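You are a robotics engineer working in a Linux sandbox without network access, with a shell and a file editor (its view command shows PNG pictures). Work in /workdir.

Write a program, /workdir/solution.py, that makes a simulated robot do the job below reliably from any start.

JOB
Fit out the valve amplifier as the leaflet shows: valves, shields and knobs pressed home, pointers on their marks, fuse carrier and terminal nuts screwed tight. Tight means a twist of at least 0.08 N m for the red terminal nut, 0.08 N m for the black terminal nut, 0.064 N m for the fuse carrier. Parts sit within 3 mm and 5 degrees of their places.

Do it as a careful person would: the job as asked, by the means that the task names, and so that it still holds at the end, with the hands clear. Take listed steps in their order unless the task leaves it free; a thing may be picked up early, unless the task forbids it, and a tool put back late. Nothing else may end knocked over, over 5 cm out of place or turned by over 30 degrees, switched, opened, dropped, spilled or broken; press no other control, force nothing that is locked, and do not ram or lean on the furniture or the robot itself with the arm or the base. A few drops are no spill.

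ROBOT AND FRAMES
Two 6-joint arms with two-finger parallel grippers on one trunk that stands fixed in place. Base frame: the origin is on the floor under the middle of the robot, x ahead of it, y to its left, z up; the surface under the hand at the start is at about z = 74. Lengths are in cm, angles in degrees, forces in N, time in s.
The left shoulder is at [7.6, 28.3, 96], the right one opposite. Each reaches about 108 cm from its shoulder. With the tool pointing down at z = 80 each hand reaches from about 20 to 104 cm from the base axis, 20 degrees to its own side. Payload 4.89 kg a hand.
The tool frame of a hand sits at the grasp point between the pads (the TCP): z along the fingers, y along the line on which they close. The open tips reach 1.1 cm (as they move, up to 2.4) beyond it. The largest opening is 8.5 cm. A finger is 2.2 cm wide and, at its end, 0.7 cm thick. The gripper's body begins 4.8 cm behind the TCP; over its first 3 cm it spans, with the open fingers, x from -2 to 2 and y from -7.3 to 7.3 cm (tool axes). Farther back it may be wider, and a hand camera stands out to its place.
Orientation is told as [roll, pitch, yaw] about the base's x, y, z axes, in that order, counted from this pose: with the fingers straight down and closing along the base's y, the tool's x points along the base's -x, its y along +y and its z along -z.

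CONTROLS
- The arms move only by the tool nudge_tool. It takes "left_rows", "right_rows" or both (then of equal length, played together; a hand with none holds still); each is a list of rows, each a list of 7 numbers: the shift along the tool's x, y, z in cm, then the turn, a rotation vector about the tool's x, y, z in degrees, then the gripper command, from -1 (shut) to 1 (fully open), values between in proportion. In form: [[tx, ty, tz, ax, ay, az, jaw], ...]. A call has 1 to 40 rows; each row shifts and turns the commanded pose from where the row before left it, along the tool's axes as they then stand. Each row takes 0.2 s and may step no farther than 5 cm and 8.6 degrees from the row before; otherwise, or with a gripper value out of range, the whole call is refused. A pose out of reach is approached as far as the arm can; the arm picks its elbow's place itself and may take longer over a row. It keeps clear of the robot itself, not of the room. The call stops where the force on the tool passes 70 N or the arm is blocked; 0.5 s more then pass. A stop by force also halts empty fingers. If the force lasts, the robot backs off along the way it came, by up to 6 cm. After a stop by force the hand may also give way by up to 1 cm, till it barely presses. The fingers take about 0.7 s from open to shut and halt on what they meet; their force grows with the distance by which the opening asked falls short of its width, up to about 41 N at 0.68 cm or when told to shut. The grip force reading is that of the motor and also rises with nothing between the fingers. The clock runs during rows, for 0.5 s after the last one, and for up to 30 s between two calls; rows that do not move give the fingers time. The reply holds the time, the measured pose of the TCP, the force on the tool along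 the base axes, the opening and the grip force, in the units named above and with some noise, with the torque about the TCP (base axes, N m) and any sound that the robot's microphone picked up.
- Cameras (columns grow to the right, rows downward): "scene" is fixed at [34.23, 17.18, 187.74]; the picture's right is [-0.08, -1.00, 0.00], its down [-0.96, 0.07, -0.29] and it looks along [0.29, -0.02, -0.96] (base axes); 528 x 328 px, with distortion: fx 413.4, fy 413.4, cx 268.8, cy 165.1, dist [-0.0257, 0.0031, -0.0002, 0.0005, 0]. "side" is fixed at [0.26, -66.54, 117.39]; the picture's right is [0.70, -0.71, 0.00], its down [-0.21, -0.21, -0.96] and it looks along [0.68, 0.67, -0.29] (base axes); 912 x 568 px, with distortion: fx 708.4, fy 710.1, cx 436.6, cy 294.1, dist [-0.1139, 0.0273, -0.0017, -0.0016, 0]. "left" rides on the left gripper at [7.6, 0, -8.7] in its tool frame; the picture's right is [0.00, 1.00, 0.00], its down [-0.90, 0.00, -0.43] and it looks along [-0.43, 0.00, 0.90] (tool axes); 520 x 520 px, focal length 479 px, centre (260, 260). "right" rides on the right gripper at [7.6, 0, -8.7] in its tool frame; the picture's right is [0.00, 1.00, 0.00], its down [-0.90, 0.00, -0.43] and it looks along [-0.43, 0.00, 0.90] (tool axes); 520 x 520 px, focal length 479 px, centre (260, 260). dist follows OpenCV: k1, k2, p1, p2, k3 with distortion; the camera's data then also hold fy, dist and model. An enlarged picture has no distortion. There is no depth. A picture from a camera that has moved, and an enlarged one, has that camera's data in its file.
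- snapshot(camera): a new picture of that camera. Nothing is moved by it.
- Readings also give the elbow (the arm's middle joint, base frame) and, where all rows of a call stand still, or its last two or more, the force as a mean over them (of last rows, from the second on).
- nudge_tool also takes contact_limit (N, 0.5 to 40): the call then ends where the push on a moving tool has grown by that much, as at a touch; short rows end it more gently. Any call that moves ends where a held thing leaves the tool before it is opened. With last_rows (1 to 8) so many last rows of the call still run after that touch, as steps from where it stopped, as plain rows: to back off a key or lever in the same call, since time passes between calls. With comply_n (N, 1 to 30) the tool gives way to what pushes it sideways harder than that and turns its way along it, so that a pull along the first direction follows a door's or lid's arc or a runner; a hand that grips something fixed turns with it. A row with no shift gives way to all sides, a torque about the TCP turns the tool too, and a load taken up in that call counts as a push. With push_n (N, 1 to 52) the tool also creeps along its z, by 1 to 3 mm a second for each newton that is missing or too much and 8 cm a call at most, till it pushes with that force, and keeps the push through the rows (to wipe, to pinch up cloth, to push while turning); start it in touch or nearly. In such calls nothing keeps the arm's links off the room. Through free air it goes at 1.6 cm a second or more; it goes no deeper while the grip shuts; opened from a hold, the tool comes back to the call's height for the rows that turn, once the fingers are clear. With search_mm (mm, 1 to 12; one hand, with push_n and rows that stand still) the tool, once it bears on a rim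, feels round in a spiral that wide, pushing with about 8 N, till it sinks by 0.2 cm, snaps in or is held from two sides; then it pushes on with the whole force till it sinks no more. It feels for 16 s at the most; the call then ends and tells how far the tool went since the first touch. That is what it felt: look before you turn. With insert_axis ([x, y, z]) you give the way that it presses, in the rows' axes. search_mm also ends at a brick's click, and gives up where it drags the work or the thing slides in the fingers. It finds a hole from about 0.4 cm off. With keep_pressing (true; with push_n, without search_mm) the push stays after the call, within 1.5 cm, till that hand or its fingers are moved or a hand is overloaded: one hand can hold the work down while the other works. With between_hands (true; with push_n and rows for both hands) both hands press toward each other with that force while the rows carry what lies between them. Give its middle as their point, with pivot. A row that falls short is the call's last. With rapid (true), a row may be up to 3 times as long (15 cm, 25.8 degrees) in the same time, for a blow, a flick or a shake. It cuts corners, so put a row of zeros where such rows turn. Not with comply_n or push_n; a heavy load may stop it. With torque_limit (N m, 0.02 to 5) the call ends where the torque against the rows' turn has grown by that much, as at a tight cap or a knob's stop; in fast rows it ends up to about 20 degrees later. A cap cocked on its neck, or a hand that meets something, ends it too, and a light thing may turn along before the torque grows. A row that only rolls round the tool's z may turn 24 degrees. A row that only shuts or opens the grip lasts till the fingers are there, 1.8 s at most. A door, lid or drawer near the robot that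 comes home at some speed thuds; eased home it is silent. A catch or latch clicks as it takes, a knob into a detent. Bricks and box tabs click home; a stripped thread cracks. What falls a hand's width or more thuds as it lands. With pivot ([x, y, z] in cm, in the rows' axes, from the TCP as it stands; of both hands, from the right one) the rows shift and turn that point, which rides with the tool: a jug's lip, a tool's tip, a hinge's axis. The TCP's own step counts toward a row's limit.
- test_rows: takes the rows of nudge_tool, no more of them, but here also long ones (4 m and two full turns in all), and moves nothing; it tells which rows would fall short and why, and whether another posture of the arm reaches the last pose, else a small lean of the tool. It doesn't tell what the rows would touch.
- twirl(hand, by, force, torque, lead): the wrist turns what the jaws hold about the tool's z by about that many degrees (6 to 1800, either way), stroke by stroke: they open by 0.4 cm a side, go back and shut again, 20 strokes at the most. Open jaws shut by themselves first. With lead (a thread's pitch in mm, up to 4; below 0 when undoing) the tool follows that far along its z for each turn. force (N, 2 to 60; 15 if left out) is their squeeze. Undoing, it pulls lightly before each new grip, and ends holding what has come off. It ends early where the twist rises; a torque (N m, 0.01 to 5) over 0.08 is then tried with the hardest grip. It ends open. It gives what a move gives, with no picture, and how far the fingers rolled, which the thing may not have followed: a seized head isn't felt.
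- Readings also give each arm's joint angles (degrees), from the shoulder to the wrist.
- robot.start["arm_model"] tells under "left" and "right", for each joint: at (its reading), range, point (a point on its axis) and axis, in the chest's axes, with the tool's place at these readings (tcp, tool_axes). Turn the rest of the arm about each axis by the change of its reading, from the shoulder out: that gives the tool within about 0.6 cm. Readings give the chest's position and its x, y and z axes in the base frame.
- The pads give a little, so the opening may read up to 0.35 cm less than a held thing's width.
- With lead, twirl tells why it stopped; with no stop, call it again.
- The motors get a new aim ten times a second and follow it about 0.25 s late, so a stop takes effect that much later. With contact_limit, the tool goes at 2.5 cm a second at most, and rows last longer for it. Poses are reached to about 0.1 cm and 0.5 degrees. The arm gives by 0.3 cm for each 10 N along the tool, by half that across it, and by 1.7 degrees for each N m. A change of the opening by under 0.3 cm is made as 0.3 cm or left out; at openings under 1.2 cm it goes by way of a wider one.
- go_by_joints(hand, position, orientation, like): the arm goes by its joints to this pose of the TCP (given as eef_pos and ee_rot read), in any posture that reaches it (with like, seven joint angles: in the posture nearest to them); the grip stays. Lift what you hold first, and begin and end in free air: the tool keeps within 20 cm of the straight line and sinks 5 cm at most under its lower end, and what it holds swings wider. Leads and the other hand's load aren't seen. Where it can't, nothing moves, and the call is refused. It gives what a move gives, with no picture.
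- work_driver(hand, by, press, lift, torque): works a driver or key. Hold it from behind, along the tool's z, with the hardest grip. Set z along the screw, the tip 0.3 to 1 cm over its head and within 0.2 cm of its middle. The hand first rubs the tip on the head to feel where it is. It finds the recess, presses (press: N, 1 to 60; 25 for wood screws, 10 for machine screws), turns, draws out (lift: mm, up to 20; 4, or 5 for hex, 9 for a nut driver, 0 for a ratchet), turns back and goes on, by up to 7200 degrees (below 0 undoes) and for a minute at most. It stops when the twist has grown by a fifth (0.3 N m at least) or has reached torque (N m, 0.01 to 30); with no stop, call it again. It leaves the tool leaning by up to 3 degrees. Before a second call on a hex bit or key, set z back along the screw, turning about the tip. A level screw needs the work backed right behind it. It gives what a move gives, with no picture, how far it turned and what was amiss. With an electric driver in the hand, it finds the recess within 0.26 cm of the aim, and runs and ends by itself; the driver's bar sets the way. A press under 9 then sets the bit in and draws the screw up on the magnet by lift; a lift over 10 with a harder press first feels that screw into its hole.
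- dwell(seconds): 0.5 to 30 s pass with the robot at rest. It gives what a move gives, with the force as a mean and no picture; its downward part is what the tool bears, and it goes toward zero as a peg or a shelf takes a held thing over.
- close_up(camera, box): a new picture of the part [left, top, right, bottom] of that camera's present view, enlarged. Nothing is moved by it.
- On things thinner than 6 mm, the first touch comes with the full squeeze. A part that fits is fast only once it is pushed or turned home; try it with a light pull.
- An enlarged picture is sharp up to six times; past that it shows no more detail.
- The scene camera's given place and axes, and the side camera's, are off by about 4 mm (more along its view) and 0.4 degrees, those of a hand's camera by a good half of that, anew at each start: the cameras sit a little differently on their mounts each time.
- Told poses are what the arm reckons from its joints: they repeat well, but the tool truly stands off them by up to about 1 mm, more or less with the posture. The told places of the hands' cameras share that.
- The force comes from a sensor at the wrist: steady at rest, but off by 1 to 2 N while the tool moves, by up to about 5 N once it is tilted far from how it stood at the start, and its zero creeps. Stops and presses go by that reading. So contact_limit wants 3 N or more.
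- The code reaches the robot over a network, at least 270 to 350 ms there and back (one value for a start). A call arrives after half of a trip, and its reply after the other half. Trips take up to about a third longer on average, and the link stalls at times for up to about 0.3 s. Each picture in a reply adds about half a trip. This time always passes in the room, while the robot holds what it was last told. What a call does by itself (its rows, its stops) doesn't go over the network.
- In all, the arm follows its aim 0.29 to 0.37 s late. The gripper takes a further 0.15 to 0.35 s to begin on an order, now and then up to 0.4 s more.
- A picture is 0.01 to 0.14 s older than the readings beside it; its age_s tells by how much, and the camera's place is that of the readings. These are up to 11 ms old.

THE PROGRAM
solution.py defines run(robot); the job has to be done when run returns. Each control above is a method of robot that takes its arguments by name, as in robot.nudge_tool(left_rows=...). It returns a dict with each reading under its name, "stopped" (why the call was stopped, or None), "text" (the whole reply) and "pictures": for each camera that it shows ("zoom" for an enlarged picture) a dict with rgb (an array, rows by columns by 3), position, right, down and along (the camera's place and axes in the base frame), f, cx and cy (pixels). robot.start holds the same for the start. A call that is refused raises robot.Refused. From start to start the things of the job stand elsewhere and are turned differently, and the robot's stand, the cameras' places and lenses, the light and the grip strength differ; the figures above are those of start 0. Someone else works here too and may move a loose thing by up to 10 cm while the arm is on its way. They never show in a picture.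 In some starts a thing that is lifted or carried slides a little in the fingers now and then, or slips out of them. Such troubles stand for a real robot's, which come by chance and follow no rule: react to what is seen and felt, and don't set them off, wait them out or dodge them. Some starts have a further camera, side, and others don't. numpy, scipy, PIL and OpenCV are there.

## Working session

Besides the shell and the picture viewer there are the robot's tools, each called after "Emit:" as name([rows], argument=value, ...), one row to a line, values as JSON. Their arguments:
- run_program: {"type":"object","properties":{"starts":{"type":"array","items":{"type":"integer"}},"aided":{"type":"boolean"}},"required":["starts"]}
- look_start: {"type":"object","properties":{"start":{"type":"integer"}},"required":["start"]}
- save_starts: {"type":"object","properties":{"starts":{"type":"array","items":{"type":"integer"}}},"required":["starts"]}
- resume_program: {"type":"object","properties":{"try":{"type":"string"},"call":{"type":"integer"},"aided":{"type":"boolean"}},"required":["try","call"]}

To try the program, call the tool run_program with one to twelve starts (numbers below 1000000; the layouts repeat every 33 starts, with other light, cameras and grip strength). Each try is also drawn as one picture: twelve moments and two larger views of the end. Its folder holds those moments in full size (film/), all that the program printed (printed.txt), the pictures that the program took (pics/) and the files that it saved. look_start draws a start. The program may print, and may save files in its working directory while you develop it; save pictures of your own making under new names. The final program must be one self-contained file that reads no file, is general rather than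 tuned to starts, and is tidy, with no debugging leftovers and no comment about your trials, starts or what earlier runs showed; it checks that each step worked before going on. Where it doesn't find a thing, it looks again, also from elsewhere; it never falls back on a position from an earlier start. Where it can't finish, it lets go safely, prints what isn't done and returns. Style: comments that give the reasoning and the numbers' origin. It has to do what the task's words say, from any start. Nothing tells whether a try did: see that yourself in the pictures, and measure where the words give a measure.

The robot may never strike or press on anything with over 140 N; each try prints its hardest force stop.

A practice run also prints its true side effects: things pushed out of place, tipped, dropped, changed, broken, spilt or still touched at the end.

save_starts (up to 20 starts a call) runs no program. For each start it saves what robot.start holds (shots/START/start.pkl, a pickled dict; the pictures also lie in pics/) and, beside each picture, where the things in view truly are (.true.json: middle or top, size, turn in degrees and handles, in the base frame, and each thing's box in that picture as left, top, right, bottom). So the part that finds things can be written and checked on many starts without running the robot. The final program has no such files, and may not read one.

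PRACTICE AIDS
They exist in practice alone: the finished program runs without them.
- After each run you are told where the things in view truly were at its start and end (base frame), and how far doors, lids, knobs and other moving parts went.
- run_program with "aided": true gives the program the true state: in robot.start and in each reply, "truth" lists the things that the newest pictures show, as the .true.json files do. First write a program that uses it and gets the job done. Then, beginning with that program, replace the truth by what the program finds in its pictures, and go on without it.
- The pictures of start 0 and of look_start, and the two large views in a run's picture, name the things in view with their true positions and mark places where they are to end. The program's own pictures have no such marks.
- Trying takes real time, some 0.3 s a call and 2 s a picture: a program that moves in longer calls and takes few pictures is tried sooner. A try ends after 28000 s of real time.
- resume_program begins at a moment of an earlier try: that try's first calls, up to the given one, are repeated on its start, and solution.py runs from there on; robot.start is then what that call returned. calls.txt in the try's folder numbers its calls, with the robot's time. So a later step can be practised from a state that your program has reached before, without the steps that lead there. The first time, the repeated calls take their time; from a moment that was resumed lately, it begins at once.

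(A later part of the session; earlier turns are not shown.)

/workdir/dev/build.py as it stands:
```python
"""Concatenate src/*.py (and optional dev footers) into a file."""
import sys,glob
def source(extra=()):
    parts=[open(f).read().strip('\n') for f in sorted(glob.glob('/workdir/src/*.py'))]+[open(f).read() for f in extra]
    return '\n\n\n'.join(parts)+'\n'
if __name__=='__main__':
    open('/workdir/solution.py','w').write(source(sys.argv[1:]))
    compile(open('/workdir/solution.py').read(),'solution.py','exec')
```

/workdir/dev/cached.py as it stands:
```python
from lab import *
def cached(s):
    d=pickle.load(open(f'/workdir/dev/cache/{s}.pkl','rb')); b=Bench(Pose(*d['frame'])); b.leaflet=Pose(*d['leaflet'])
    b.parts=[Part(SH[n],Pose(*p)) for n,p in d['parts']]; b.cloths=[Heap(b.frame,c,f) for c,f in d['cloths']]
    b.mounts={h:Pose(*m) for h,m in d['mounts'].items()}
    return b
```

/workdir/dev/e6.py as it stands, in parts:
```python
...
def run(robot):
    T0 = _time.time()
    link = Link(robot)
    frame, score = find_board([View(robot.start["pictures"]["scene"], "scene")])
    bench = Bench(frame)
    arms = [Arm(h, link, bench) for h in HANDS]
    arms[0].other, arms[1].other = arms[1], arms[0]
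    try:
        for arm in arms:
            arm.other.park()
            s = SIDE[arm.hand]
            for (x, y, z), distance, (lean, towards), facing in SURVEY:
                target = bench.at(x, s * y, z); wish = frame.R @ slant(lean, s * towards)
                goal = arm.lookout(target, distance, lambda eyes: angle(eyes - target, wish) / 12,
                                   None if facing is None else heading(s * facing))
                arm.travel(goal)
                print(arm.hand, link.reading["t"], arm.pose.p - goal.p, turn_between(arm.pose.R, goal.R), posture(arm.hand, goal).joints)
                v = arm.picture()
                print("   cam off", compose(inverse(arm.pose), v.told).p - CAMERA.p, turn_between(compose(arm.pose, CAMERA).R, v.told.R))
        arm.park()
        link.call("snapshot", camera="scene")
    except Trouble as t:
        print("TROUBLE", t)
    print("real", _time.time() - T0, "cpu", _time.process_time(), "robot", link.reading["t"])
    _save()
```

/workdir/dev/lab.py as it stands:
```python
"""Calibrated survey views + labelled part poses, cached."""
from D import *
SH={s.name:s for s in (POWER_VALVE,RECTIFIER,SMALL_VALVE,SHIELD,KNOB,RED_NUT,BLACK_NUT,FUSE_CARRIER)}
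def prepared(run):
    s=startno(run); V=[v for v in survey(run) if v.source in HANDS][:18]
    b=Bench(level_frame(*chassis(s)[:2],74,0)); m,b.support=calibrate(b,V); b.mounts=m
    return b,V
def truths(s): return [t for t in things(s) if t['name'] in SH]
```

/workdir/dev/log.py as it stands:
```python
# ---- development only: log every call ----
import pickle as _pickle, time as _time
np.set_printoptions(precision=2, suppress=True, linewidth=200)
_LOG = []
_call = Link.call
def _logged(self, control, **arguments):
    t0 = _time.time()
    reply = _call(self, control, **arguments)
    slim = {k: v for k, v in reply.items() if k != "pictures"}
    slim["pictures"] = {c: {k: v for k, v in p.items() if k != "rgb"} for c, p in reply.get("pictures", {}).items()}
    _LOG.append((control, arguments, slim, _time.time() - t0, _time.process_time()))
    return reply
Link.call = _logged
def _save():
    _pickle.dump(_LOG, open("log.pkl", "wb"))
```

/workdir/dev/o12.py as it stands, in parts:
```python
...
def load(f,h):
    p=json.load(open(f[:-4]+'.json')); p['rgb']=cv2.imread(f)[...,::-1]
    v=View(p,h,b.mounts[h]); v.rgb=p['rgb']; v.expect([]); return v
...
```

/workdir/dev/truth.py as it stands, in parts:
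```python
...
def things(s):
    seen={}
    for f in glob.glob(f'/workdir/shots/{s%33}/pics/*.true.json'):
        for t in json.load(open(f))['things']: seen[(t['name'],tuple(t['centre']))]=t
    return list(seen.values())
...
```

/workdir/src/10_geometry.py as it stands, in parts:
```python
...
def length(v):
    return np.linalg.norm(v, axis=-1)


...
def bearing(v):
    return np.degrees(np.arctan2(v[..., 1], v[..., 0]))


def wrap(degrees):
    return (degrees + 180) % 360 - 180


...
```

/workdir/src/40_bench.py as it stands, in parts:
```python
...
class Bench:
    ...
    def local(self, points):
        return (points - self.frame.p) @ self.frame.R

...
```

View /workdir/view/a.png

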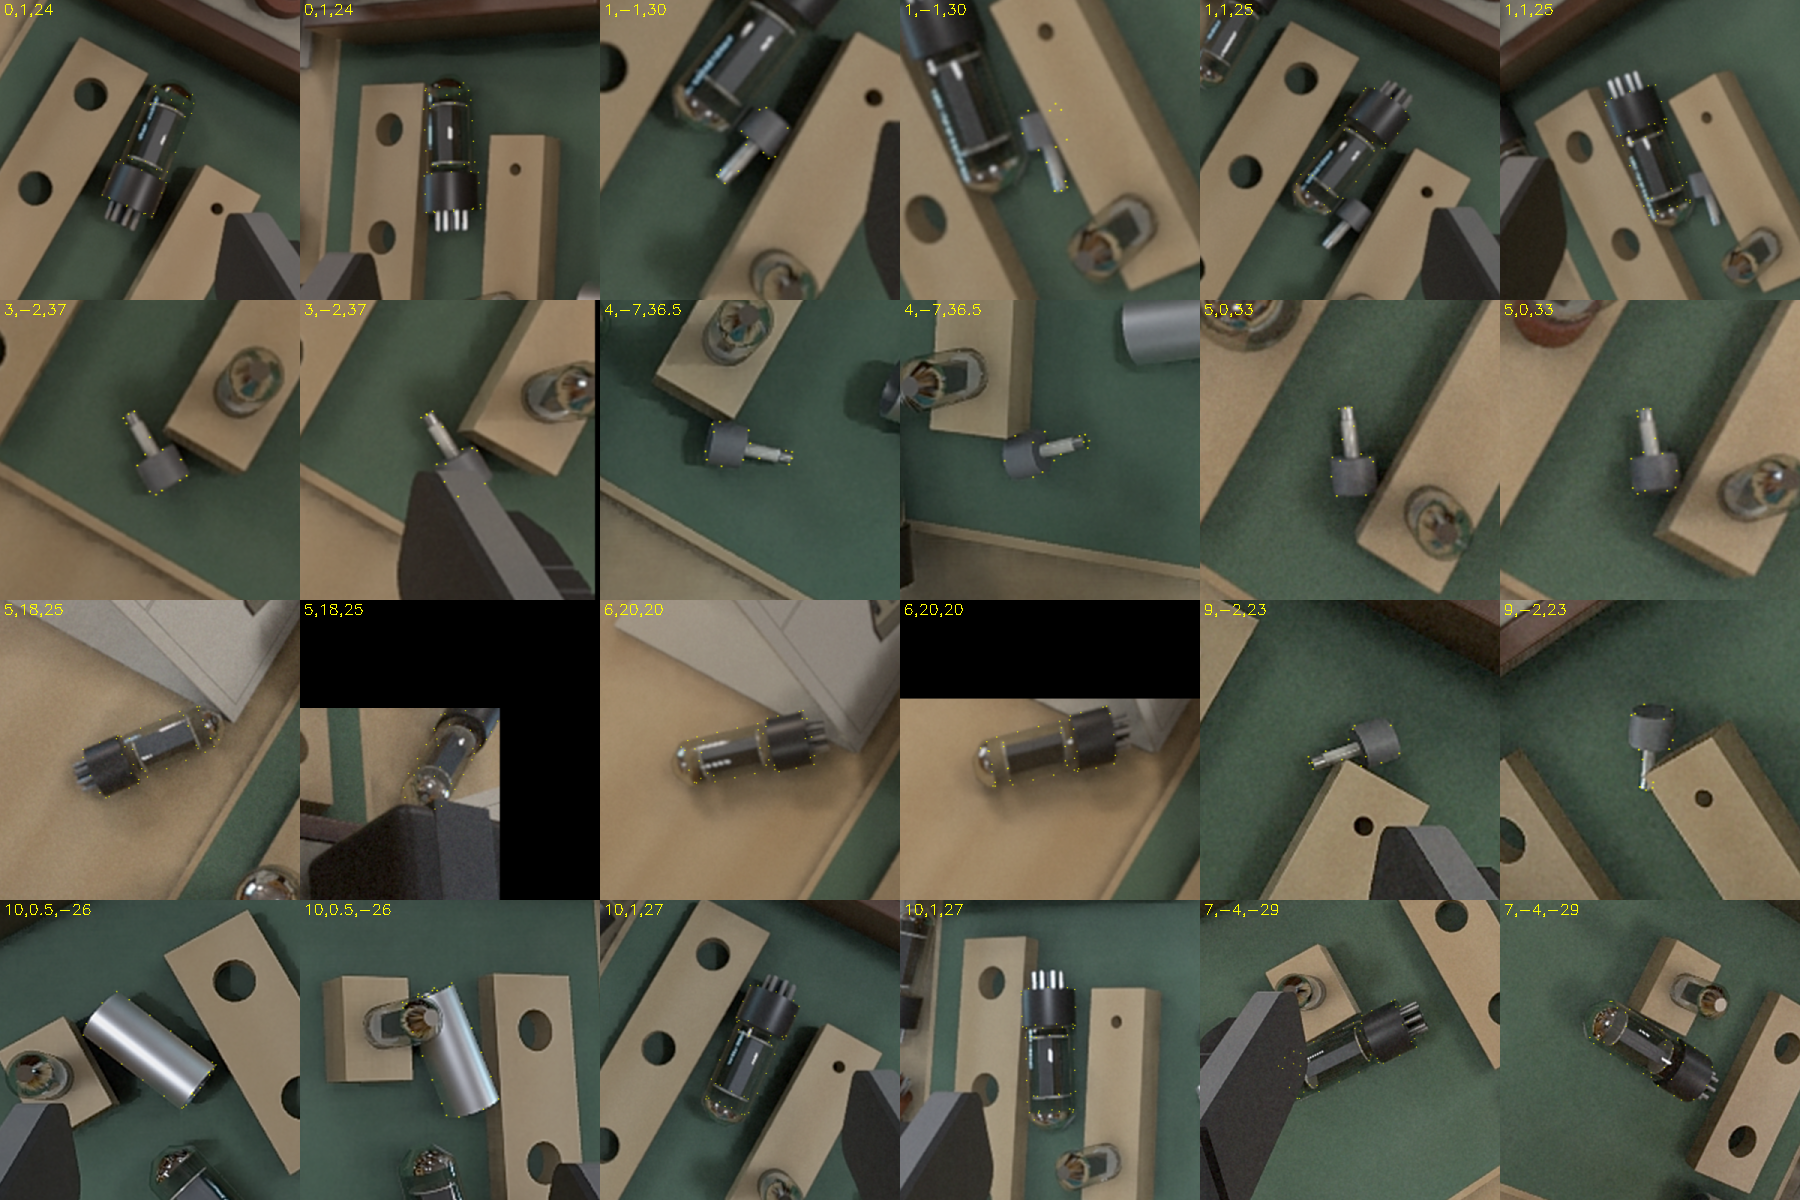

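```bash
cd /workdir; cat > dev/r3.py <<'E'
from cached import *
for s in range(12):
    b=cached(s); row=''
    for p in b.parts:
        t=min((t for t in truths(s) if t['name']==p.shape.name),key=lambda t:length(p.middle-t['centre']))
        if t['tilt']>45: row+=' %s%d'%(p.shape.name[:1],wrap(bearing(p.axis)-t['yaw']))
    print(s,row,'| leaflet',b.local(b.leaflet.p)[:2],round(float(bearing(b.leaflet.R[:,0]))))
print([t for t in things(5) if t['name'] not in SH]); print(truths(5)[:3])
import json; print(json.load(open('shots/5/pics/000_scene.true.json')).keys(), json.load(open('shots/5/pics/000_scene.true.json'))['things'][0])
E
python dev/r3.py
```

```text
0  v-90 v-89 r-89 p78 p98 p79 f90 | leaflet [14.95 -2.71] -1
1  p-86 v89 p79 r87 v90 p-79 p-81 f86 r-71 | leaflet [14.98  0.07] 0
2  v89 v-44 p70 p51 p-79 f-89 | leaflet [14.97  0.06] 0
3  v-90 p-124 v86 p-77 p79 r-79 f-88 | leaflet [15.11  0.06] 0
4  r-100 v90 p80 v-89 p-120 p-1 p-111 f90 b-90 | leaflet [14.98  0.11] 0
5  v-90 v88 p107 p90 p-83 p120 f-89 p0 | leaflet [15.05  0.1 ] 0
6  v89 v-91 p-82 p0 r-90 p83 p78 f90 | leaflet [14.54 -4.38] 0
7  v-98 v-93 p0 r-88 p-79 p19 f89 | leaflet [15.19  0.12] 0
8  v89 p105 r-90 p-100 v-89 p-79 f-89 | leaflet [15.   0.1] 0
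9  v89 v89 r-89 p71 p-80 p-80 p-113 f89 | leaflet [15.04  0.11] 0
10  v90 p-119 p-78 p-89 r91 v89 p-86 f-90 | leaflet [15.1   0.02] 1
11  v-89 v89 p-105 r-90 p-78 p80 p-75 f-90 | leaflet [14.97  0.11] 0
[]
[{'name': 'rectifier valve', 'centre': [89.0, 18.0, 80.5], 'size': [4.2, 4.0, 10.9], 'yaw': -90.0, 'tilt': 0, 'foot_top_z': [75.1, 86.0], 'box': [287, 422, 326, 512]}, {'name': 'power valve', 'centre': [97.5, 29.1, 75.6], 'size': [3.3, 3.3, 9.7], 'yaw': -11.0, 'tilt': 92, 'foot_top_z': [73.5, 77.7], 'box': [348, 465, 429, 495]}, {'name': 'power valve', 'centre': [101.2, 13.2, 75.6], 'size': [3.3, 3.3, 9.7], 'yaw': 144.0, 'tilt': 92, 'foot_top_z': [73.5, 77.7], 'box': [227, 476, 295, 520]}]
dict_keys(['time_s', 'things']) {'name': 'rectifier valve', 'centre': [89.0, 18.0, 80.5], 'size': [4.2, 4.0, 10.9], 'yaw': -90.0, 'tilt': 0, 'foot_top_z': [75.1, 86.0], 'box': [169, 105, 183, 124]}
```

```bash
cd /workdir; sed -e '/print(arm.hand/d' -e '/cam off/d' -e '/^    print("real"/d' -e 's/link.call("snapshot", camera="scene")/pass/' dev/e6.py > dev/e8.py; python dev/build.py dev/log.py dev/e8.py; tail -22 solution.py
```

```text
    T0 = _time.time()
    link = Link(robot)
    frame, score = find_board([View(robot.start["pictures"]["scene"], "scene")])
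    bench = Bench(frame)
    arms = [Arm(h, link, bench) for h in HANDS]
    arms[0].other, arms[1].other = arms[1], arms[0]
    try:
        for arm in arms:
            arm.other.park()
            s = SIDE[arm.hand]
            for (x, y, z), distance, (lean, towards), facing in SURVEY:
                target = bench.at(x, s * y, z); wish = frame.R @ slant(lean, s * towards)
                goal = arm.lookout(target, distance, lambda eyes: angle(eyes - target, wish) / 12,
                                   None if facing is None else heading(s * facing))
                arm.travel(goal)
                v = arm.picture()
        arm.park()
        pass
    except Trouble as t:
        print("TROUBLE", t)
    _save()
```

Emit:
run_program(starts=[12,13,14,15,16,17,18,19,20,21,22,23])

```text
start 12: the program ran to its end; ended at 77 s after 39 calls; force stops 0; side effects: none; picture: runs/010_start12/film.png
truly, at the start (base frame, cm): rectifier valve middle [99.1, 17.6, 75.9], turned -16.0 degrees; power valve middle [94.4, 24.1, 79.6], turned 118.0 degrees; power valve middle [92.3, 31.3, 76.0], turned 157.0 degrees; power valve middle [83.3, -49.1, 76.4], turned -126.0 degrees; power valve middle [82.6, -36.6, 76.4], turned -180.0 degrees; small valve middle [79.0, 21.5, 79.0], turned -90.0 degrees; valve shield middle [64.2, 21.4, 76.2], turned 87.0 degrees; small valve middle [79.0, -37.0, 79.0], turned -90.0 degrees; valve shield middle [77.1, -56.0, 75.8], turned 74.0 degrees; pointer knob middle [61.0, -30.2, 74.9], turned -102.0 degrees; pointer knob middle [67.0, -13.5, 75.7], turned 123.0 degrees; pointer knob middle [69.4, -49.1, 75.7], turned -119.0 degrees; red terminal nut middle [71.3, 8.1, 75.5], turned -114.0 degrees; black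 terminal nut middle [67.0, -0.3, 75.5], turned -16.0 degrees; fuse carrier middle [72.7, 27.9, 75.7], turned -115.0 degrees; teal recital t-shirt middle [73.9, 44.0, 77.5], its own corners (two of the hem, then the upper outer ends) [[65.8, 44.5, 74.2], [73.4, 46.3, 74.1], [75.5, 34.1, 74.1], [67.8, 51.3, 74.3]], the middle of its top edge [83.1, 38.7, 74.2], 17% lying open
truly, at the end (base frame, cm): rectifier valve middle [99.1, 17.6, 75.9], turned -16.0 degrees; power valve middle [94.4, 24.1, 79.6], turned 118.0 degrees; power valve middle [92.3, 31.3, 76.0], turned 157.0 degrees; power valve middle [83.3, -49.1, 76.4], turned -126.0 degrees; power valve middle [82.6, -36.6, 76.4], turned -180.0 degrees; small valve middle [79.0, 21.5, 79.0], turned -90.0 degrees; valve shield middle [64.2, 21.4, 76.2], turned 87.0 degrees; small valve middle [79.0, -37.0, 79.0], turned -90.0 degrees; valve shield middle [77.1, -56.0, 75.8], turned 74.0 degrees; pointer knob middle [61.0, -30.2, 74.9], turned -102.0 degrees; pointer knob middle [67.0, -13.5, 75.7], turned 123.0 degrees; pointer knob middle [69.4, -49.1, 75.7], turned -119.0 degrees; red terminal nut middle [71.3, 8.1, 75.5], turned -114.0 degrees; black terminal nut middle [67.0, -0.3, 75.5], turned -16.0 degrees; fuse carrier middle [72.7, 27.9, 75.7], turned -115.0 degrees; yellow patch plug middle [44.7, 55.9, 74.7], turned -90.0 degrees

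start 13: the program ran to its end; ended at 78 s after 39 calls; force stops 0; side effects: none; picture: runs/010_start13/film.png
truly, at the start (base frame, cm): rectifier valve middle [91.8, 36.6, 75.9], turned 79.0 degrees; power valve middle [94.1, 27.6, 76.4], turned 147.0 degrees; power valve middle [89.0, 16.0, 79.9], turned -90.0 degrees; power valve middle [82.9, -45.9, 76.4], turned -111.0 degrees; power valve middle [102.0, -50.2, 75.6], turned -62.0 degrees; small valve middle [79.0, 26.5, 79.0], turned -90.0 degrees; valve shield middle [69.4, 5.9, 76.2], turned 1.0 degrees; small valve middle [79.0, -32.0, 79.0], turned -90.0 degrees; valve shield middle [76.0, -51.0, 75.4], turned -84.0 degrees; pointer knob middle [66.2, -24.0, 75.7], turned -76.0 degrees; pointer knob middle [62.7, -35.9, 75.7], turned -19.0 degrees; pointer knob middle [65.2, -43.1, 75.7], turned 34.0 degrees; red terminal nut middle [54.4, 4.1, 74.7], turned -27.0 degrees; black terminal nut middle [55.0, 11.1, 74.7], turned 148.0 degrees; fuse carrier middle [82.3, 33.0, 75.7], turned -111.0 degrees; green work board middle [79.0, -7.0, 75.5], turned -90.0 degrees
truly, at the end (base frame, cm): rectifier valve middle [91.8, 36.6, 75.9], turned 79.0 degrees; power valve middle [94.1, 27.6, 76.4], turned 147.0 degrees; power valve middle [89.0, 16.0, 79.9], turned -90.0 degrees; power valve middle [82.9, -45.9, 76.4], turned -111.0 degrees; power valve middle [102.0, -50.2, 75.6], turned -62.0 degrees; small valve middle [79.0, 26.5, 79.0], turned -90.0 degrees; valve shield middle [69.4, 5.9, 76.2], turned 1.0 degrees; small valve middle [79.0, -32.0, 79.0], turned -90.0 degrees; valve shield middle [76.0, -51.0, 75.4], turned -84.0 degrees; pointer knob middle [66.2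, -24.0, 75.7], turned -76.0 degrees; pointer knob middle [62.7, -35.9, 75.7], turned -19.0 degrees; pointer knob middle [65.2, -43.1, 75.7], turned 34.0 degrees; red terminal nut middle [54.4, 4.1, 74.7], turned -27.0 degrees; black terminal nut middle [55.0, 11.1, 74.7], turned 148.0 degrees; fuse carrier middle [82.3, 33.0, 75.7], turned -111.0 degrees; yellow patch plug middle [44.7, 60.9, 74.7], turned -90.0 degrees

start 14: the program ran to its end; ended at 76 s after 39 calls; force stops 0; side effects: none; picture: runs/010_start14/film.png
truly, at the start (base frame, cm): rectifier valve middle [89.9, 20.7, 76.7], turned -17.0 degrees; power valve middle [91.8, 35.0, 75.9], turned 125.0 degrees; power valve middle [78.5, 22.3, 76.4], turned 173.0 degrees; power valve middle [89.3, -41.1, 76.4], turned 118.0 degrees; power valve middle [83.2, -44.2, 76.4], turned 10.0 degrees; small valve middle [74.0, 26.5, 79.0], turned -90.0 degrees; valve shield middle [48.1, 20.4, 75.4], turned 72.0 degrees; small valve middle [74.0, -32.0, 79.0], turned -90.0 degrees; valve shield middle [71.9, -39.0, 76.2], turned 57.0 degrees; pointer knob middle [60.9, -12.5, 75.7], turned 165.0 degrees; pointer knob middle [59.3, -28.2, 75.7], turned -72.0 degrees; pointer knob middle [60.5, -42.4, 75.7], turned -27.0 degrees; red terminal nut middle [59.0, 10.4, 75.5], turned 60.0 degrees; black terminal nut middle [64.3, 15.0, 75.5], turned 31.0 degrees; fuse carrier middle [69.5, 22.2, 75.7], turned -88.0 degrees; amplifier chassis middle [78.0, -7.0, 80.5], turned -90.0 degrees
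truly, at the end (base frame, cm): rectifier valve middle [89.9, 20.7, 76.7], turned -17.0 degrees; power valve middle [91.8, 35.0, 75.9], turned 125.0 degrees; power valve middle [78.5, 22.3, 76.4], turned 173.0 degrees; power valve middle [89.3, -41.1, 76.4], turned 118.0 degrees; power valve middle [83.2, -44.2, 76.4], turned 10.0 degrees; small valve middle [74.0, 26.5, 79.0], turned -90.0 degrees; valve shield middle [48.1, 20.4, 75.4], turned 72.0 degrees; small valve middle [74.0, -32.0, 79.0], turned -90.0 degrees; valve shield middle [71.9, -39.0, 76.2], turned 57.0 degrees; pointer knob middle [60.9, -12.5, 75.7], turned 165.0 degrees; pointer knob middle [59.3, -28.2, 75.7], turned -72.0 degrees; pointer knob middle [60.5, -42.4, 75.7], turned -27.0 degrees; red terminal nut middle [59.0, 10.4, 75.5], turned 60.0 degrees; black terminal nut middle [64.3, 15.0, 75.5], turned 31.0 degrees; fuse carrier middle [69.5, 22.2, 75.7], turned -88.0 degrees; yellow patch plug middle [39.7, 60.9, 74.7], turned -90.0 degrees

start 15: the program ran to its end; ended at 77 s after 39 calls; force stops 0; side effects: none; picture: runs/010_start15/film.png
truly, at the start (base frame, cm): rectifier valve middle [84.0, 28.0, 80.5], turned -90.0 degrees; power valve middle [90.9, 29.0, 76.1], turned 97.0 degrees; power valve middle [89.5, 34.7, 76.4], turned 176.0 degrees; power valve middle [88.9, -22.9, 76.4], turned 47.0 degrees; power valve middle [84.4, -39.4, 76.4], turned 72.0 degrees; small valve middle [74.0, 31.5, 79.0], turned -90.0 degrees; valve shield middle [43.4, 11.7, 75.4], turned -98.0 degrees; small valve middle [74.0, -27.0, 79.0], turned -90.0 degrees; valve shield middle [73.1, -39.7, 76.2], turned 41.0 degrees; pointer knob middle [64.1, -9.6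, 75.7], turned 91.0 degrees; pointer knob middle [44.6, -21.2, 74.9], turned -157.0 degrees; pointer knob middle [62.6, -37.3, 75.7], turned 138.0 degrees; red terminal nut middle [60.9, 12.1, 75.5], turned -79.0 degrees; black terminal nut middle [59.6, 19.5, 75.5], turned 88.0 degrees; fuse carrier middle [59.2, 33.5, 75.7], turned -99.0 degrees; amplifier chassis middle [78.0, -2.0, 80.5], turned -90.0 degrees
truly, at the end (base frame, cm): rectifier valve middle [84.0, 28.0, 80.5], turned -90.0 degrees; power valve middle [90.9, 29.0, 76.1], turned 97.0 degrees; power valve middle [89.5, 34.7, 76.4], turned 176.0 degrees; power valve middle [88.9, -22.9, 76.4], turned 47.0 degrees; power valve middle [84.4, -39.4, 76.4], turned 72.0 degrees; small valve middle [74.0, 31.5, 79.0], turned -90.0 degrees; valve shield middle [43.4, 11.7, 75.4], turned -98.0 degrees; small valve middle [74.0, -27.0, 79.0], turned -90.0 degrees; valve shield middle [73.1, -39.7, 76.2], turned 41.0 degrees; pointer knob middle [64.1, -9.6, 75.7], turned 91.0 degrees; pointer knob middle [44.6, -21.2, 74.9], turned -157.0 degrees; pointer knob middle [62.6, -37.3, 75.7], turned 138.0 degrees; red terminal nut middle [60.9, 12.1, 75.5], turned -79.0 degrees; black terminal nut middle [59.6, 19.5, 75.5], turned 88.0 degrees; fuse carrier middle [59.2, 33.5, 75.7], turned -99.0 degrees; yellow patch plug middle [39.7, 65.9, 74.7], turned -90.0 degrees

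start 16: the program ran to its end; ended at 79 s after 39 calls; force stops 0; side effects: none; picture: runs/010_start16/film.png
truly, at the start (base frame, cm): rectifier valve middle [83.2, 47.5, 75.9], turned -86.0 degrees; power valve middle [92.9, 30.7, 76.0], turned 88.0 degrees; power valve middle [78.8, 22.2, 76.4], turned 164.0 degrees; power valve middle [87.1, -39.0, 76.4], turned 144.0 degrees; power valve middle [76.3, -45.2, 75.9], turned -141.0 degrees; small valve middle [74.0, 31.5, 79.0], turned -90.0 degrees; valve shield middle [53.9, 14.1, 75.4], turned -173.0 degrees; small valve middle [74.0, -27.0, 79.0], turned -90.0 degrees; valve shield middle [79.8, -33.2, 76.2], turned 6.0 degrees; pointer knob middle [69.4, -26.0, 75.7], turned -67.0 degrees; pointer knob middle [62.3, -7.6, 75.7], turned -175.0 degrees; pointer knob middle [70.2, -35.4, 75.7], turned -137.0 degrees; red terminal nut middle [57.7, 19.2, 75.5], turned 85.0 degrees; black terminal nut middle [55.3, 6.0, 74.7], turned 125.0 degrees; fuse carrier middle [71.0, 24.6, 75.7], turned -38.0 degrees; duster middle [72.7, -54.2, 75.6], its own corners [[85.3, -46.2, 74.1], [76.6, -52.2, 74.0], [66.4, -60.9, 74.1], [78.9, -57.9, 75.8]], 27% lying open
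truly, at the end (base frame, cm): rectifier valve middle [83.2, 47.5, 75.9], turned -86.0 degrees; power valve middle [92.9, 30.7, 76.0], turned 88.0 degrees; power valve middle [78.8, 22.2, 76.4], turned 164.0 degrees; power valve middle [87.1, -39.0, 76.4], turned 144.0 degrees; power valve middle [76.3, -45.2, 75.9], turned -141.0 degrees; small valve middle [74.0, 31.5, 79.0], turned -90.0 degrees; valve shield middle [53.9, 14.1, 75.4], turned -173.0 degrees; small valve middle [74.0, -27.0, 79.0], turned -90.0 degrees; valve shield middle [79.8, -33.2, 76.2], turned 6.0 degrees; pointer knob middle [69.4, -26.0, 75.7], turned -67.0 degrees; pointer knob middle [62.3, -7.6, 75.7], turned -175.0 degrees; pointer knob middle [70.2, -35.4, 75.7], turned -137.0 degrees; red terminal nut middle [57.7, 19.2, 75.5], turned 85.0 degrees; black terminal nut middle [55.3, 6.0, 74.7], turned 125.0 degrees; fuse carrier middle [71.0, 24.6, 75.7], turned -38.0 degrees; yellow patch plug middle [39.7, 65.9, 74.7], turned -90.0 degrees

start 17: the program ran to its end; ended at 76 s after 39 calls; force stops 0; side effects: none; picture: runs/010_start17/film.png
truly, at the start (base frame, cm): rectifier valve middle [90.0, 28.0, 76.0], turned 75.0 degrees; power valve middle [82.3, 44.5, 76.2], turned 145.0 degrees; power valve middle [92.8, 34.7, 75.6], turned 172.0 degrees; power valve middle [87.1, -23.1, 76.2], turned -8.0 degrees; power valve middle [92.5, -33.3, 75.6], turned 137.0 degrees; small valve middle [69.0, 36.5, 79.0], turned -90.0 degrees; valve shield middle [50.3, 11.1, 75.8], turned 126.0 degrees; small valve middle [69.0, -22.0, 79.0], turned -90.0 degrees; valve shield middle [73.4, -36.8, 76.2], turned 53.0 degrees; pointer knob middle [57.3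, -24.2, 75.7], turned -150.0 degrees; pointer knob middle [42.1, -0.6, 74.9], turned 132.0 degrees; pointer knob middle [59.0, -34.9, 75.7], turned -62.0 degrees; red terminal nut middle [48.1, 15.8, 74.7], turned -115.0 degrees; black terminal nut middle [52.6, 35.6, 75.5], turned -172.0 degrees; fuse carrier middle [58.1, 40.7, 75.7], turned -8.0 degrees; amplifier chassis middle [73.0, 3.0, 80.5], turned -90.0 degrees
truly, at the end (base frame, cm): rectifier valve middle [90.0, 28.0, 76.0], turned 75.0 degrees; power valve middle [82.3, 44.5, 76.2], turned 145.0 degrees; power valve middle [92.8, 34.7, 75.6], turned 172.0 degrees; power valve middle [87.1, -23.1, 76.2], turned -8.0 degrees; power valve middle [92.5, -33.3, 75.6], turned 137.0 degrees; small valve middle [69.0, 36.5, 79.0], turned -90.0 degrees; valve shield middle [50.3, 11.1, 75.8], turned 126.0 degrees; small valve middle [69.0, -22.0, 79.0], turned -90.0 degrees; valve shield middle [73.4, -36.8, 76.2], turned 53.0 degrees; pointer knob middle [57.3, -24.2, 75.7], turned -150.0 degrees; pointer knob middle [42.1, -0.6, 74.9], turned 132.0 degrees; pointer knob middle [59.0, -34.9, 75.7], turned -62.0 degrees; red terminal nut middle [48.1, 15.8, 74.7], turned -115.0 degrees; black terminal nut middle [52.6, 35.6, 75.5], turned -172.0 degrees; fuse carrier middle [58.1, 40.7, 75.7], turned -8.0 degrees; yellow patch plug middle [34.7, 70.9, 74.7], turned -90.0 degrees

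start 18: the program ran to its end; ended at 80 s after 39 calls; force stops 0; side effects: none; picture: runs/010_start18/film.png
truly, at the start (base frame, cm): rectifier valve middle [92.5, 28.5, 76.2], turned 133.0 degrees; power valve middle [92.6, 33.6, 76.0], turned -49.0 degrees; power valve middle [84.0, 26.0, 79.9], turned -90.0 degrees; power valve middle [85.8, -37.1, 76.3], turned -38.0 degrees; power valve middle [71.2, -34.7, 76.4], turned 79.0 degrees; small valve middle [74.0, 36.5, 79.0], turned -90.0 degrees; valve shield middle [52.2, 13.5, 75.4], turned -58.0 degrees; small valve middle [74.0, -22.0, 79.0], turned -90.0 degrees; valve shield middle [79.1, -40.4, 75.4], turned -75.0 degrees; pointer knob middle [59.1, -14.4, 75.7], turned -146.0 degrees; pointer knob middle [62.3, -3.6, 75.7], turned 14.0 degrees; pointer knob middle [50.6, -30.5, 74.9], turned 81.0 degrees; red terminal nut middle [60.5, 30.5, 75.5], turned 104.0 degrees; black terminal nut middle [58.3, 14.5, 75.5], turned 1.0 degrees; fuse carrier middle [66.9, 43.9, 75.1], turned 63.0 degrees; amplifier chassis middle [78.0, 3.0, 80.5], turned -90.0 degrees
truly, at the end (base frame, cm): rectifier valve middle [92.5, 28.5, 76.2], turned 133.0 degrees; power valve middle [92.6, 33.6, 76.0], turned -49.0 degrees; power valve middle [84.0, 26.0, 79.9], turned -90.0 degrees; power valve middle [85.8, -37.1, 76.3], turned -38.0 degrees; power valve middle [71.2, -34.7, 76.4], turned 79.0 degrees; small valve middle [74.0, 36.5, 79.0], turned -90.0 degrees; valve shield middle [52.2, 13.5, 75.4], turned -58.0 degrees; small valve middle [74.0, -22.0, 79.0], turned -90.0 degrees; valve shield middle [79.1, -40.4, 75.4], turned -75.0 degrees; pointer knob middle [59.1, -14.4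, 75.7], turned -146.0 degrees; pointer knob middle [62.3, -3.6, 75.7], turned 14.0 degrees; pointer knob middle [50.6, -30.5, 74.9], turned 81.0 degrees; red terminal nut middle [60.5, 30.5, 75.5], turned 104.0 degrees; black terminal nut middle [58.3, 14.5, 75.5], turned 1.0 degrees; fuse carrier middle [66.9, 43.9, 75.1], turned 63.0 degrees; yellow patch plug middle [39.7, 70.9, 74.7], turned -90.0 degrees

start 19: the program ran to its end; ended at 76 s after 39 calls; force stops 0; side effects: none; picture: runs/010_start19/film.png
truly, at the start (base frame, cm): rectifier valve middle [79.0, 17.2, 76.7], turned 166.0 degrees; power valve middle [83.9, 31.6, 75.6], turned 116.0 degrees; power valve middle [92.0, 25.7, 76.0], turned 93.0 degrees; power valve middle [86.1, -57.5, 75.6], turned -112.0 degrees; power valve middle [78.5, -42.1, 76.4], turned 167.0 degrees; small valve middle [74.0, 21.5, 79.0], turned -90.0 degrees; valve shield middle [46.9, -1.1, 75.4], turned -7.0 degrees; small valve middle [74.0, -37.0, 79.0], turned -90.0 degrees; valve shield middle [78.5, -52.2, 76.2], turned 53.0 degrees; pointer knob middle [64.2, -13.0, 75.7], turned -152.0 degrees; pointer knob middle [47.8, -32.6, 74.9], turned 86.0 degrees; pointer knob middle [67.7, -50.0, 75.7], turned 74.0 degrees; red terminal nut middle [66.7, 15.2, 75.5], turned -25.0 degrees; black terminal nut middle [58.8, 0.2, 75.5], turned 45.0 degrees; fuse carrier middle [61.4, 24.6, 75.7], turned 27.0 degrees; duster middle [72.7, -64.2, 75.6], its own corners [[85.4, -56.5, 74.1], [76.6, -62.2, 74.0], [66.4, -70.9, 74.1], [79.0, -67.8, 75.8]], 27% lying open
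truly, at the end (base frame, cm): rectifier valve middle [79.0, 17.2, 76.7], turned 166.0 degrees; power valve middle [83.9, 31.6, 75.6], turned 116.0 degrees; power valve middle [92.0, 25.7, 76.0], turned 93.0 degrees; power valve middle [86.1, -57.5, 75.6], turned -112.0 degrees; power valve middle [78.5, -42.1, 76.4], turned 167.0 degrees; small valve middle [74.0, 21.5, 79.0], turned -90.0 degrees; valve shield middle [46.9, -1.1, 75.4], turned -7.0 degrees; small valve middle [74.0, -37.0, 79.0], turned -90.0 degrees; valve shield middle [78.5, -52.2, 76.2], turned 53.0 degrees; pointer knob middle [64.2, -13.0, 75.7], turned -152.0 degrees; pointer knob middle [47.8, -32.6, 74.9], turned 86.0 degrees; pointer knob middle [67.7, -50.0, 75.7], turned 74.0 degrees; red terminal nut middle [66.7, 15.2, 75.5], turned -25.0 degrees; black terminal nut middle [58.8, 0.2, 75.5], turned 45.0 degrees; fuse carrier middle [61.4, 24.6, 75.7], turned 27.0 degrees; yellow patch plug middle [39.7, 55.9, 74.7], turned -90.0 degrees

start 20: the program ran to its end; ended at 78 s after 39 calls; force stops 0; side effects: none; picture: runs/010_start20/film.png
truly, at the start (base frame, cm): rectifier valve middle [84.1, 21.3, 75.9], turned -44.0 degrees; power valve middle [81.8, 32.0, 76.1], turned 18.0 degrees; power valve middle [83.3, 45.7, 75.6], turned -139.0 degrees; power valve middle [78.8, -26.6, 76.4], turned 168.0 degrees; power valve middle [62.2, -40.3, 76.4], turned 49.0 degrees; small valve middle [64.0, 31.5, 79.0], turned -90.0 degrees; valve shield middle [59.0, 23.5, 76.2], turned -46.0 degrees; small valve middle [64.0, -27.0, 79.0], turned -90.0 degrees; valve shield middle [70.8, -41.3, 76.2], turned -51.0 degrees; pointer knob middle [53.5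, -14.5, 75.7], turned 94.0 degrees; pointer knob middle [51.2, -8.4, 75.7], turned 104.0 degrees; pointer knob middle [56.7, -33.7, 75.7], turned 64.0 degrees; red terminal nut middle [55.4, 10.6, 75.5], turned -73.0 degrees; black terminal nut middle [39.2, 5.4, 74.7], turned -6.0 degrees; fuse carrier middle [55.5, 36.0, 75.7], turned -15.0 degrees; teal recital t-shirt middle [58.9, 54.0, 77.5], its own corners (two of the hem, then the upper outer ends) [[50.8, 54.5, 74.2], [58.4, 56.3, 74.1], [60.5, 44.1, 74.1], [52.8, 61.3, 74.3]], the middle of its top edge [68.1, 48.7, 74.2], 17% lying open
truly, at the end (base frame, cm): rectifier valve middle [84.1, 21.3, 75.9], turned -44.0 degrees; power valve middle [81.8, 32.0, 76.1], turned 18.0 degrees; power valve middle [83.3, 45.7, 75.6], turned -139.0 degrees; power valve middle [78.8, -26.6, 76.4], turned 168.0 degrees; power valve middle [62.2, -40.3, 76.4], turned 49.0 degrees; small valve middle [64.0, 31.5, 79.0], turned -90.0 degrees; valve shield middle [59.0, 23.5, 76.2], turned -46.0 degrees; small valve middle [64.0, -27.0, 79.0], turned -90.0 degrees; valve shield middle [70.8, -41.3, 76.2], turned -51.0 degrees; pointer knob middle [53.5, -14.5, 75.7], turned 94.0 degrees; pointer knob middle [51.2, -8.4, 75.7], turned 104.0 degrees; pointer knob middle [56.7, -33.7, 75.7], turned 64.0 degrees; red terminal nut middle [55.4, 10.6, 75.5], turned -73.0 degrees; black terminal nut middle [39.2, 5.4, 74.7], turned -6.0 degrees; fuse carrier middle [55.5, 36.0, 75.7], turned -15.0 degrees; yellow patch plug middle [29.7, 65.9, 74.7], turned -90.0 degrees

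start 21: the program ran to its end; ended at 77 s after 39 calls; force stops 0; side effects: none; picture: runs/010_start21/film.png
truly, at the start (base frame, cm): rectifier valve middle [79.7, 15.6, 76.7], turned -175.0 degrees; power valve middle [93.5, 27.0, 76.0], turned 65.0 degrees; power valve middle [88.5, 34.7, 76.1], turned 148.0 degrees; power valve middle [86.6, -45.5, 76.4], turned 82.0 degrees; power valve middle [74.9, -38.1, 76.4], turned 111.0 degrees; small valve middle [74.0, 26.5, 79.0], turned -90.0 degrees; valve shield middle [62.6, 6.0, 76.2], turned -43.0 degrees; small valve middle [74.0, -32.0, 79.0], turned -90.0 degrees; valve shield middle [73.4, -45.8, 76.2], turned 15.0 degrees; pointer knob middle [58.4, -22.2, 75.7], turned 127.0 degrees; pointer knob middle [64.9, -16.8, 75.7], turned 74.0 degrees; pointer knob middle [68.1, -36.2, 75.7], turned 128.0 degrees; red terminal nut middle [55.0, 15.2, 74.7], turned -32.0 degrees; black terminal nut middle [67.7, 14.9, 75.5], turned 21.0 degrees; fuse carrier middle [59.8, 27.2, 75.7], turned -35.0 degrees; duster middle [72.7, -59.2, 75.6], its own corners [[85.3, -51.3, 74.1], [76.6, -57.2, 74.0], [66.4, -65.9, 74.1], [79.0, -62.8, 75.8]], 27% lying open
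truly, at the end (base frame, cm): rectifier valve middle [79.7, 15.6, 76.7], turned -175.0 degrees; power valve middle [93.5, 27.0, 76.0], turned 65.0 degrees; power valve middle [88.5, 34.7, 76.1], turned 148.0 degrees; power valve middle [86.6, -45.5, 76.4], turned 82.0 degrees; power valve middle [74.9, -38.1, 76.4], turned 111.0 degrees; small valve middle [74.0, 26.5, 79.0], turned -90.0 degrees; valve shield middle [62.6, 6.0, 76.2], turned -43.0 degrees; small valve middle [74.0, -32.0, 79.0], turned -90.0 degrees; valve shield middle [73.4, -45.8, 76.2], turned 15.0 degrees; pointer knob middle [58.4, -22.2, 75.7], turned 127.0 degrees; pointer knob middle [64.9, -16.8, 75.7], turned 74.0 degrees; pointer knob middle [68.1, -36.2, 75.7], turned 128.0 degrees; red terminal nut middle [55.0, 15.2, 74.7], turned -32.0 degrees; black terminal nut middle [67.7, 14.9, 75.5], turned 21.0 degrees; fuse carrier middle [59.8, 27.2, 75.7], turned -35.0 degrees; yellow patch plug middle [39.7, 60.9, 74.7], turned -90.0 degrees

start 22: the program ran to its end; ended at 76 s after 39 calls; force stops 0; side effects: none; picture: runs/010_start22/film.png
truly, at the start (base frame, cm): rectifier valve middle [91.6, 26.0, 76.5], turned -133.0 degrees; power valve middle [88.1, 35.8, 76.4], turned -173.0 degrees; power valve middle [89.3, 18.8, 76.4], turned 113.0 degrees; power valve middle [88.7, -34.3, 76.4], turned -162.0 degrees; power valve middle [85.6, -40.2, 76.4], turned 64.0 degrees; small valve middle [74.0, 31.5, 79.0], turned -90.0 degrees; valve shield middle [63.4, 8.1, 76.2], turned 6.0 degrees; small valve middle [74.0, -27.0, 79.0], turned -90.0 degrees; valve shield middle [94.9, -26.7, 75.4], turned 67.0 degrees; pointer knob middle [61.7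, -29.8, 75.7], turned 77.0 degrees; pointer knob middle [56.4, -19.3, 75.3], turned 168.0 degrees; pointer knob middle [69.2, -31.2, 75.7], turned 28.0 degrees; red terminal nut middle [55.2, 8.8, 74.7], turned -7.0 degrees; black terminal nut middle [55.8, 25.7, 74.7], turned 29.0 degrees; fuse carrier middle [65.4, 35.1, 75.7], turned 13.0 degrees
truly, at the end (base frame, cm): rectifier valve middle [91.6, 26.0, 76.5], turned -133.0 degrees; power valve middle [88.1, 35.8, 76.4], turned -173.0 degrees; power valve middle [89.3, 18.8, 76.4], turned 113.0 degrees; power valve middle [88.7, -34.3, 76.4], turned -162.0 degrees; power valve middle [85.6, -40.2, 76.4], turned 64.0 degrees; small valve middle [74.0, 31.5, 79.0], turned -90.0 degrees; valve shield middle [63.4, 8.1, 76.2], turned 6.0 degrees; small valve middle [74.0, -27.0, 79.0], turned -90.0 degrees; valve shield middle [94.9, -26.7, 75.4], turned 67.0 degrees; pointer knob middle [61.7, -29.8, 75.7], turned 77.0 degrees; pointer knob middle [56.4, -19.3, 75.3], turned 168.0 degrees; pointer knob middle [69.2, -31.2, 75.7], turned 28.0 degrees; red terminal nut middle [55.2, 8.8, 74.7], turned -7.0 degrees; black terminal nut middle [55.8, 25.7, 74.7], turned 29.0 degrees; fuse carrier middle [65.4, 35.1, 75.7], turned 13.0 degrees; yellow patch plug middle [39.7, 65.9, 74.7], turned -90.0 degrees

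start 23: the program ran to its end; ended at 81 s after 39 calls; force stops 0; side effects: none; picture: runs/010_start23/film.png
truly, at the start (base frame, cm): rectifier valve middle [96.6, 37.4, 76.5], turned -57.0 degrees; power valve middle [94.8, 51.9, 75.6], turned 63.0 degrees; power valve middle [88.9, 45.0, 79.9], turned 102.0 degrees; power valve middle [92.2, -29.0, 76.4], turned 109.0 degrees; power valve middle [84.0, -17.4, 76.4], turned -167.0 degrees; small valve middle [79.0, 41.5, 79.0], turned -90.0 degrees; valve shield middle [73.6, 38.8, 76.2], turned 28.0 degrees; small valve middle [79.0, -17.0, 79.0], turned -90.0 degrees; valve shield middle [82.3, -25.2, 76.2], turned -24.0 degrees; pointer knob middle [61.2, 4.7, 75.3], turned 71.0 degrees; pointer knob middle [61.1, -9.0, 75.2], turned 106.0 degrees; pointer knob middle [51.4, -22.6, 74.9], turned 147.0 degrees; red terminal nut middle [60.3, 26.7, 74.7], turned 0.0 degrees; black terminal nut middle [56.3, 17.0, 74.7], turned 88.0 degrees; fuse carrier middle [63.9, 42.8, 75.7], turned -103.0 degrees; teal recital t-shirt middle [73.9, 64.0, 77.5], its own corners (two of the hem, then the upper outer ends) [[65.8, 64.5, 74.2], [73.4, 66.3, 74.1], [75.5, 54.1, 74.1], [67.9, 71.3, 74.3]], the middle of its top edge [83.1, 58.7, 74.2], 17% lying open
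truly, at the end (base frame, cm): rectifier valve middle [96.6, 37.4, 76.5], turned -57.0 degrees; power valve middle [94.8, 51.9, 75.6], turned 63.0 degrees; power valve middle [88.9, 45.0, 79.9], turned 102.0 degrees; power valve middle [92.2, -29.0, 76.4], turned 109.0 degrees; power valve middle [84.0, -17.4, 76.4], turned -167.0 degrees; small valve middle [79.0, 41.5, 79.0], turned -90.0 degrees; valve shield middle [73.6, 38.8, 76.2], turned 28.0 degrees; small valve middle [79.0, -17.0, 79.0], turned -90.0 degrees; valve shield middle [82.3, -25.2, 76.2], turned -24.0 degrees; pointer knob middle [61.2, 4.7, 75.3], turned 71.0 degrees; pointer knob middle [61.1, -9.0, 75.2], turned 106.0 degrees; pointer knob middle [51.4, -22.6, 74.9], turned 147.0 degrees; red terminal nut middle [60.3, 26.7, 74.7], turned 0.0 degrees; black terminal nut middle [56.3, 17.0, 74.7], turned 88.0 degrees; fuse carrier middle [63.9, 42.8, 75.7], turned -103.0 degrees; yellow patch plug middle [44.7, 75.9, 74.7], turned -90.0 degrees
```

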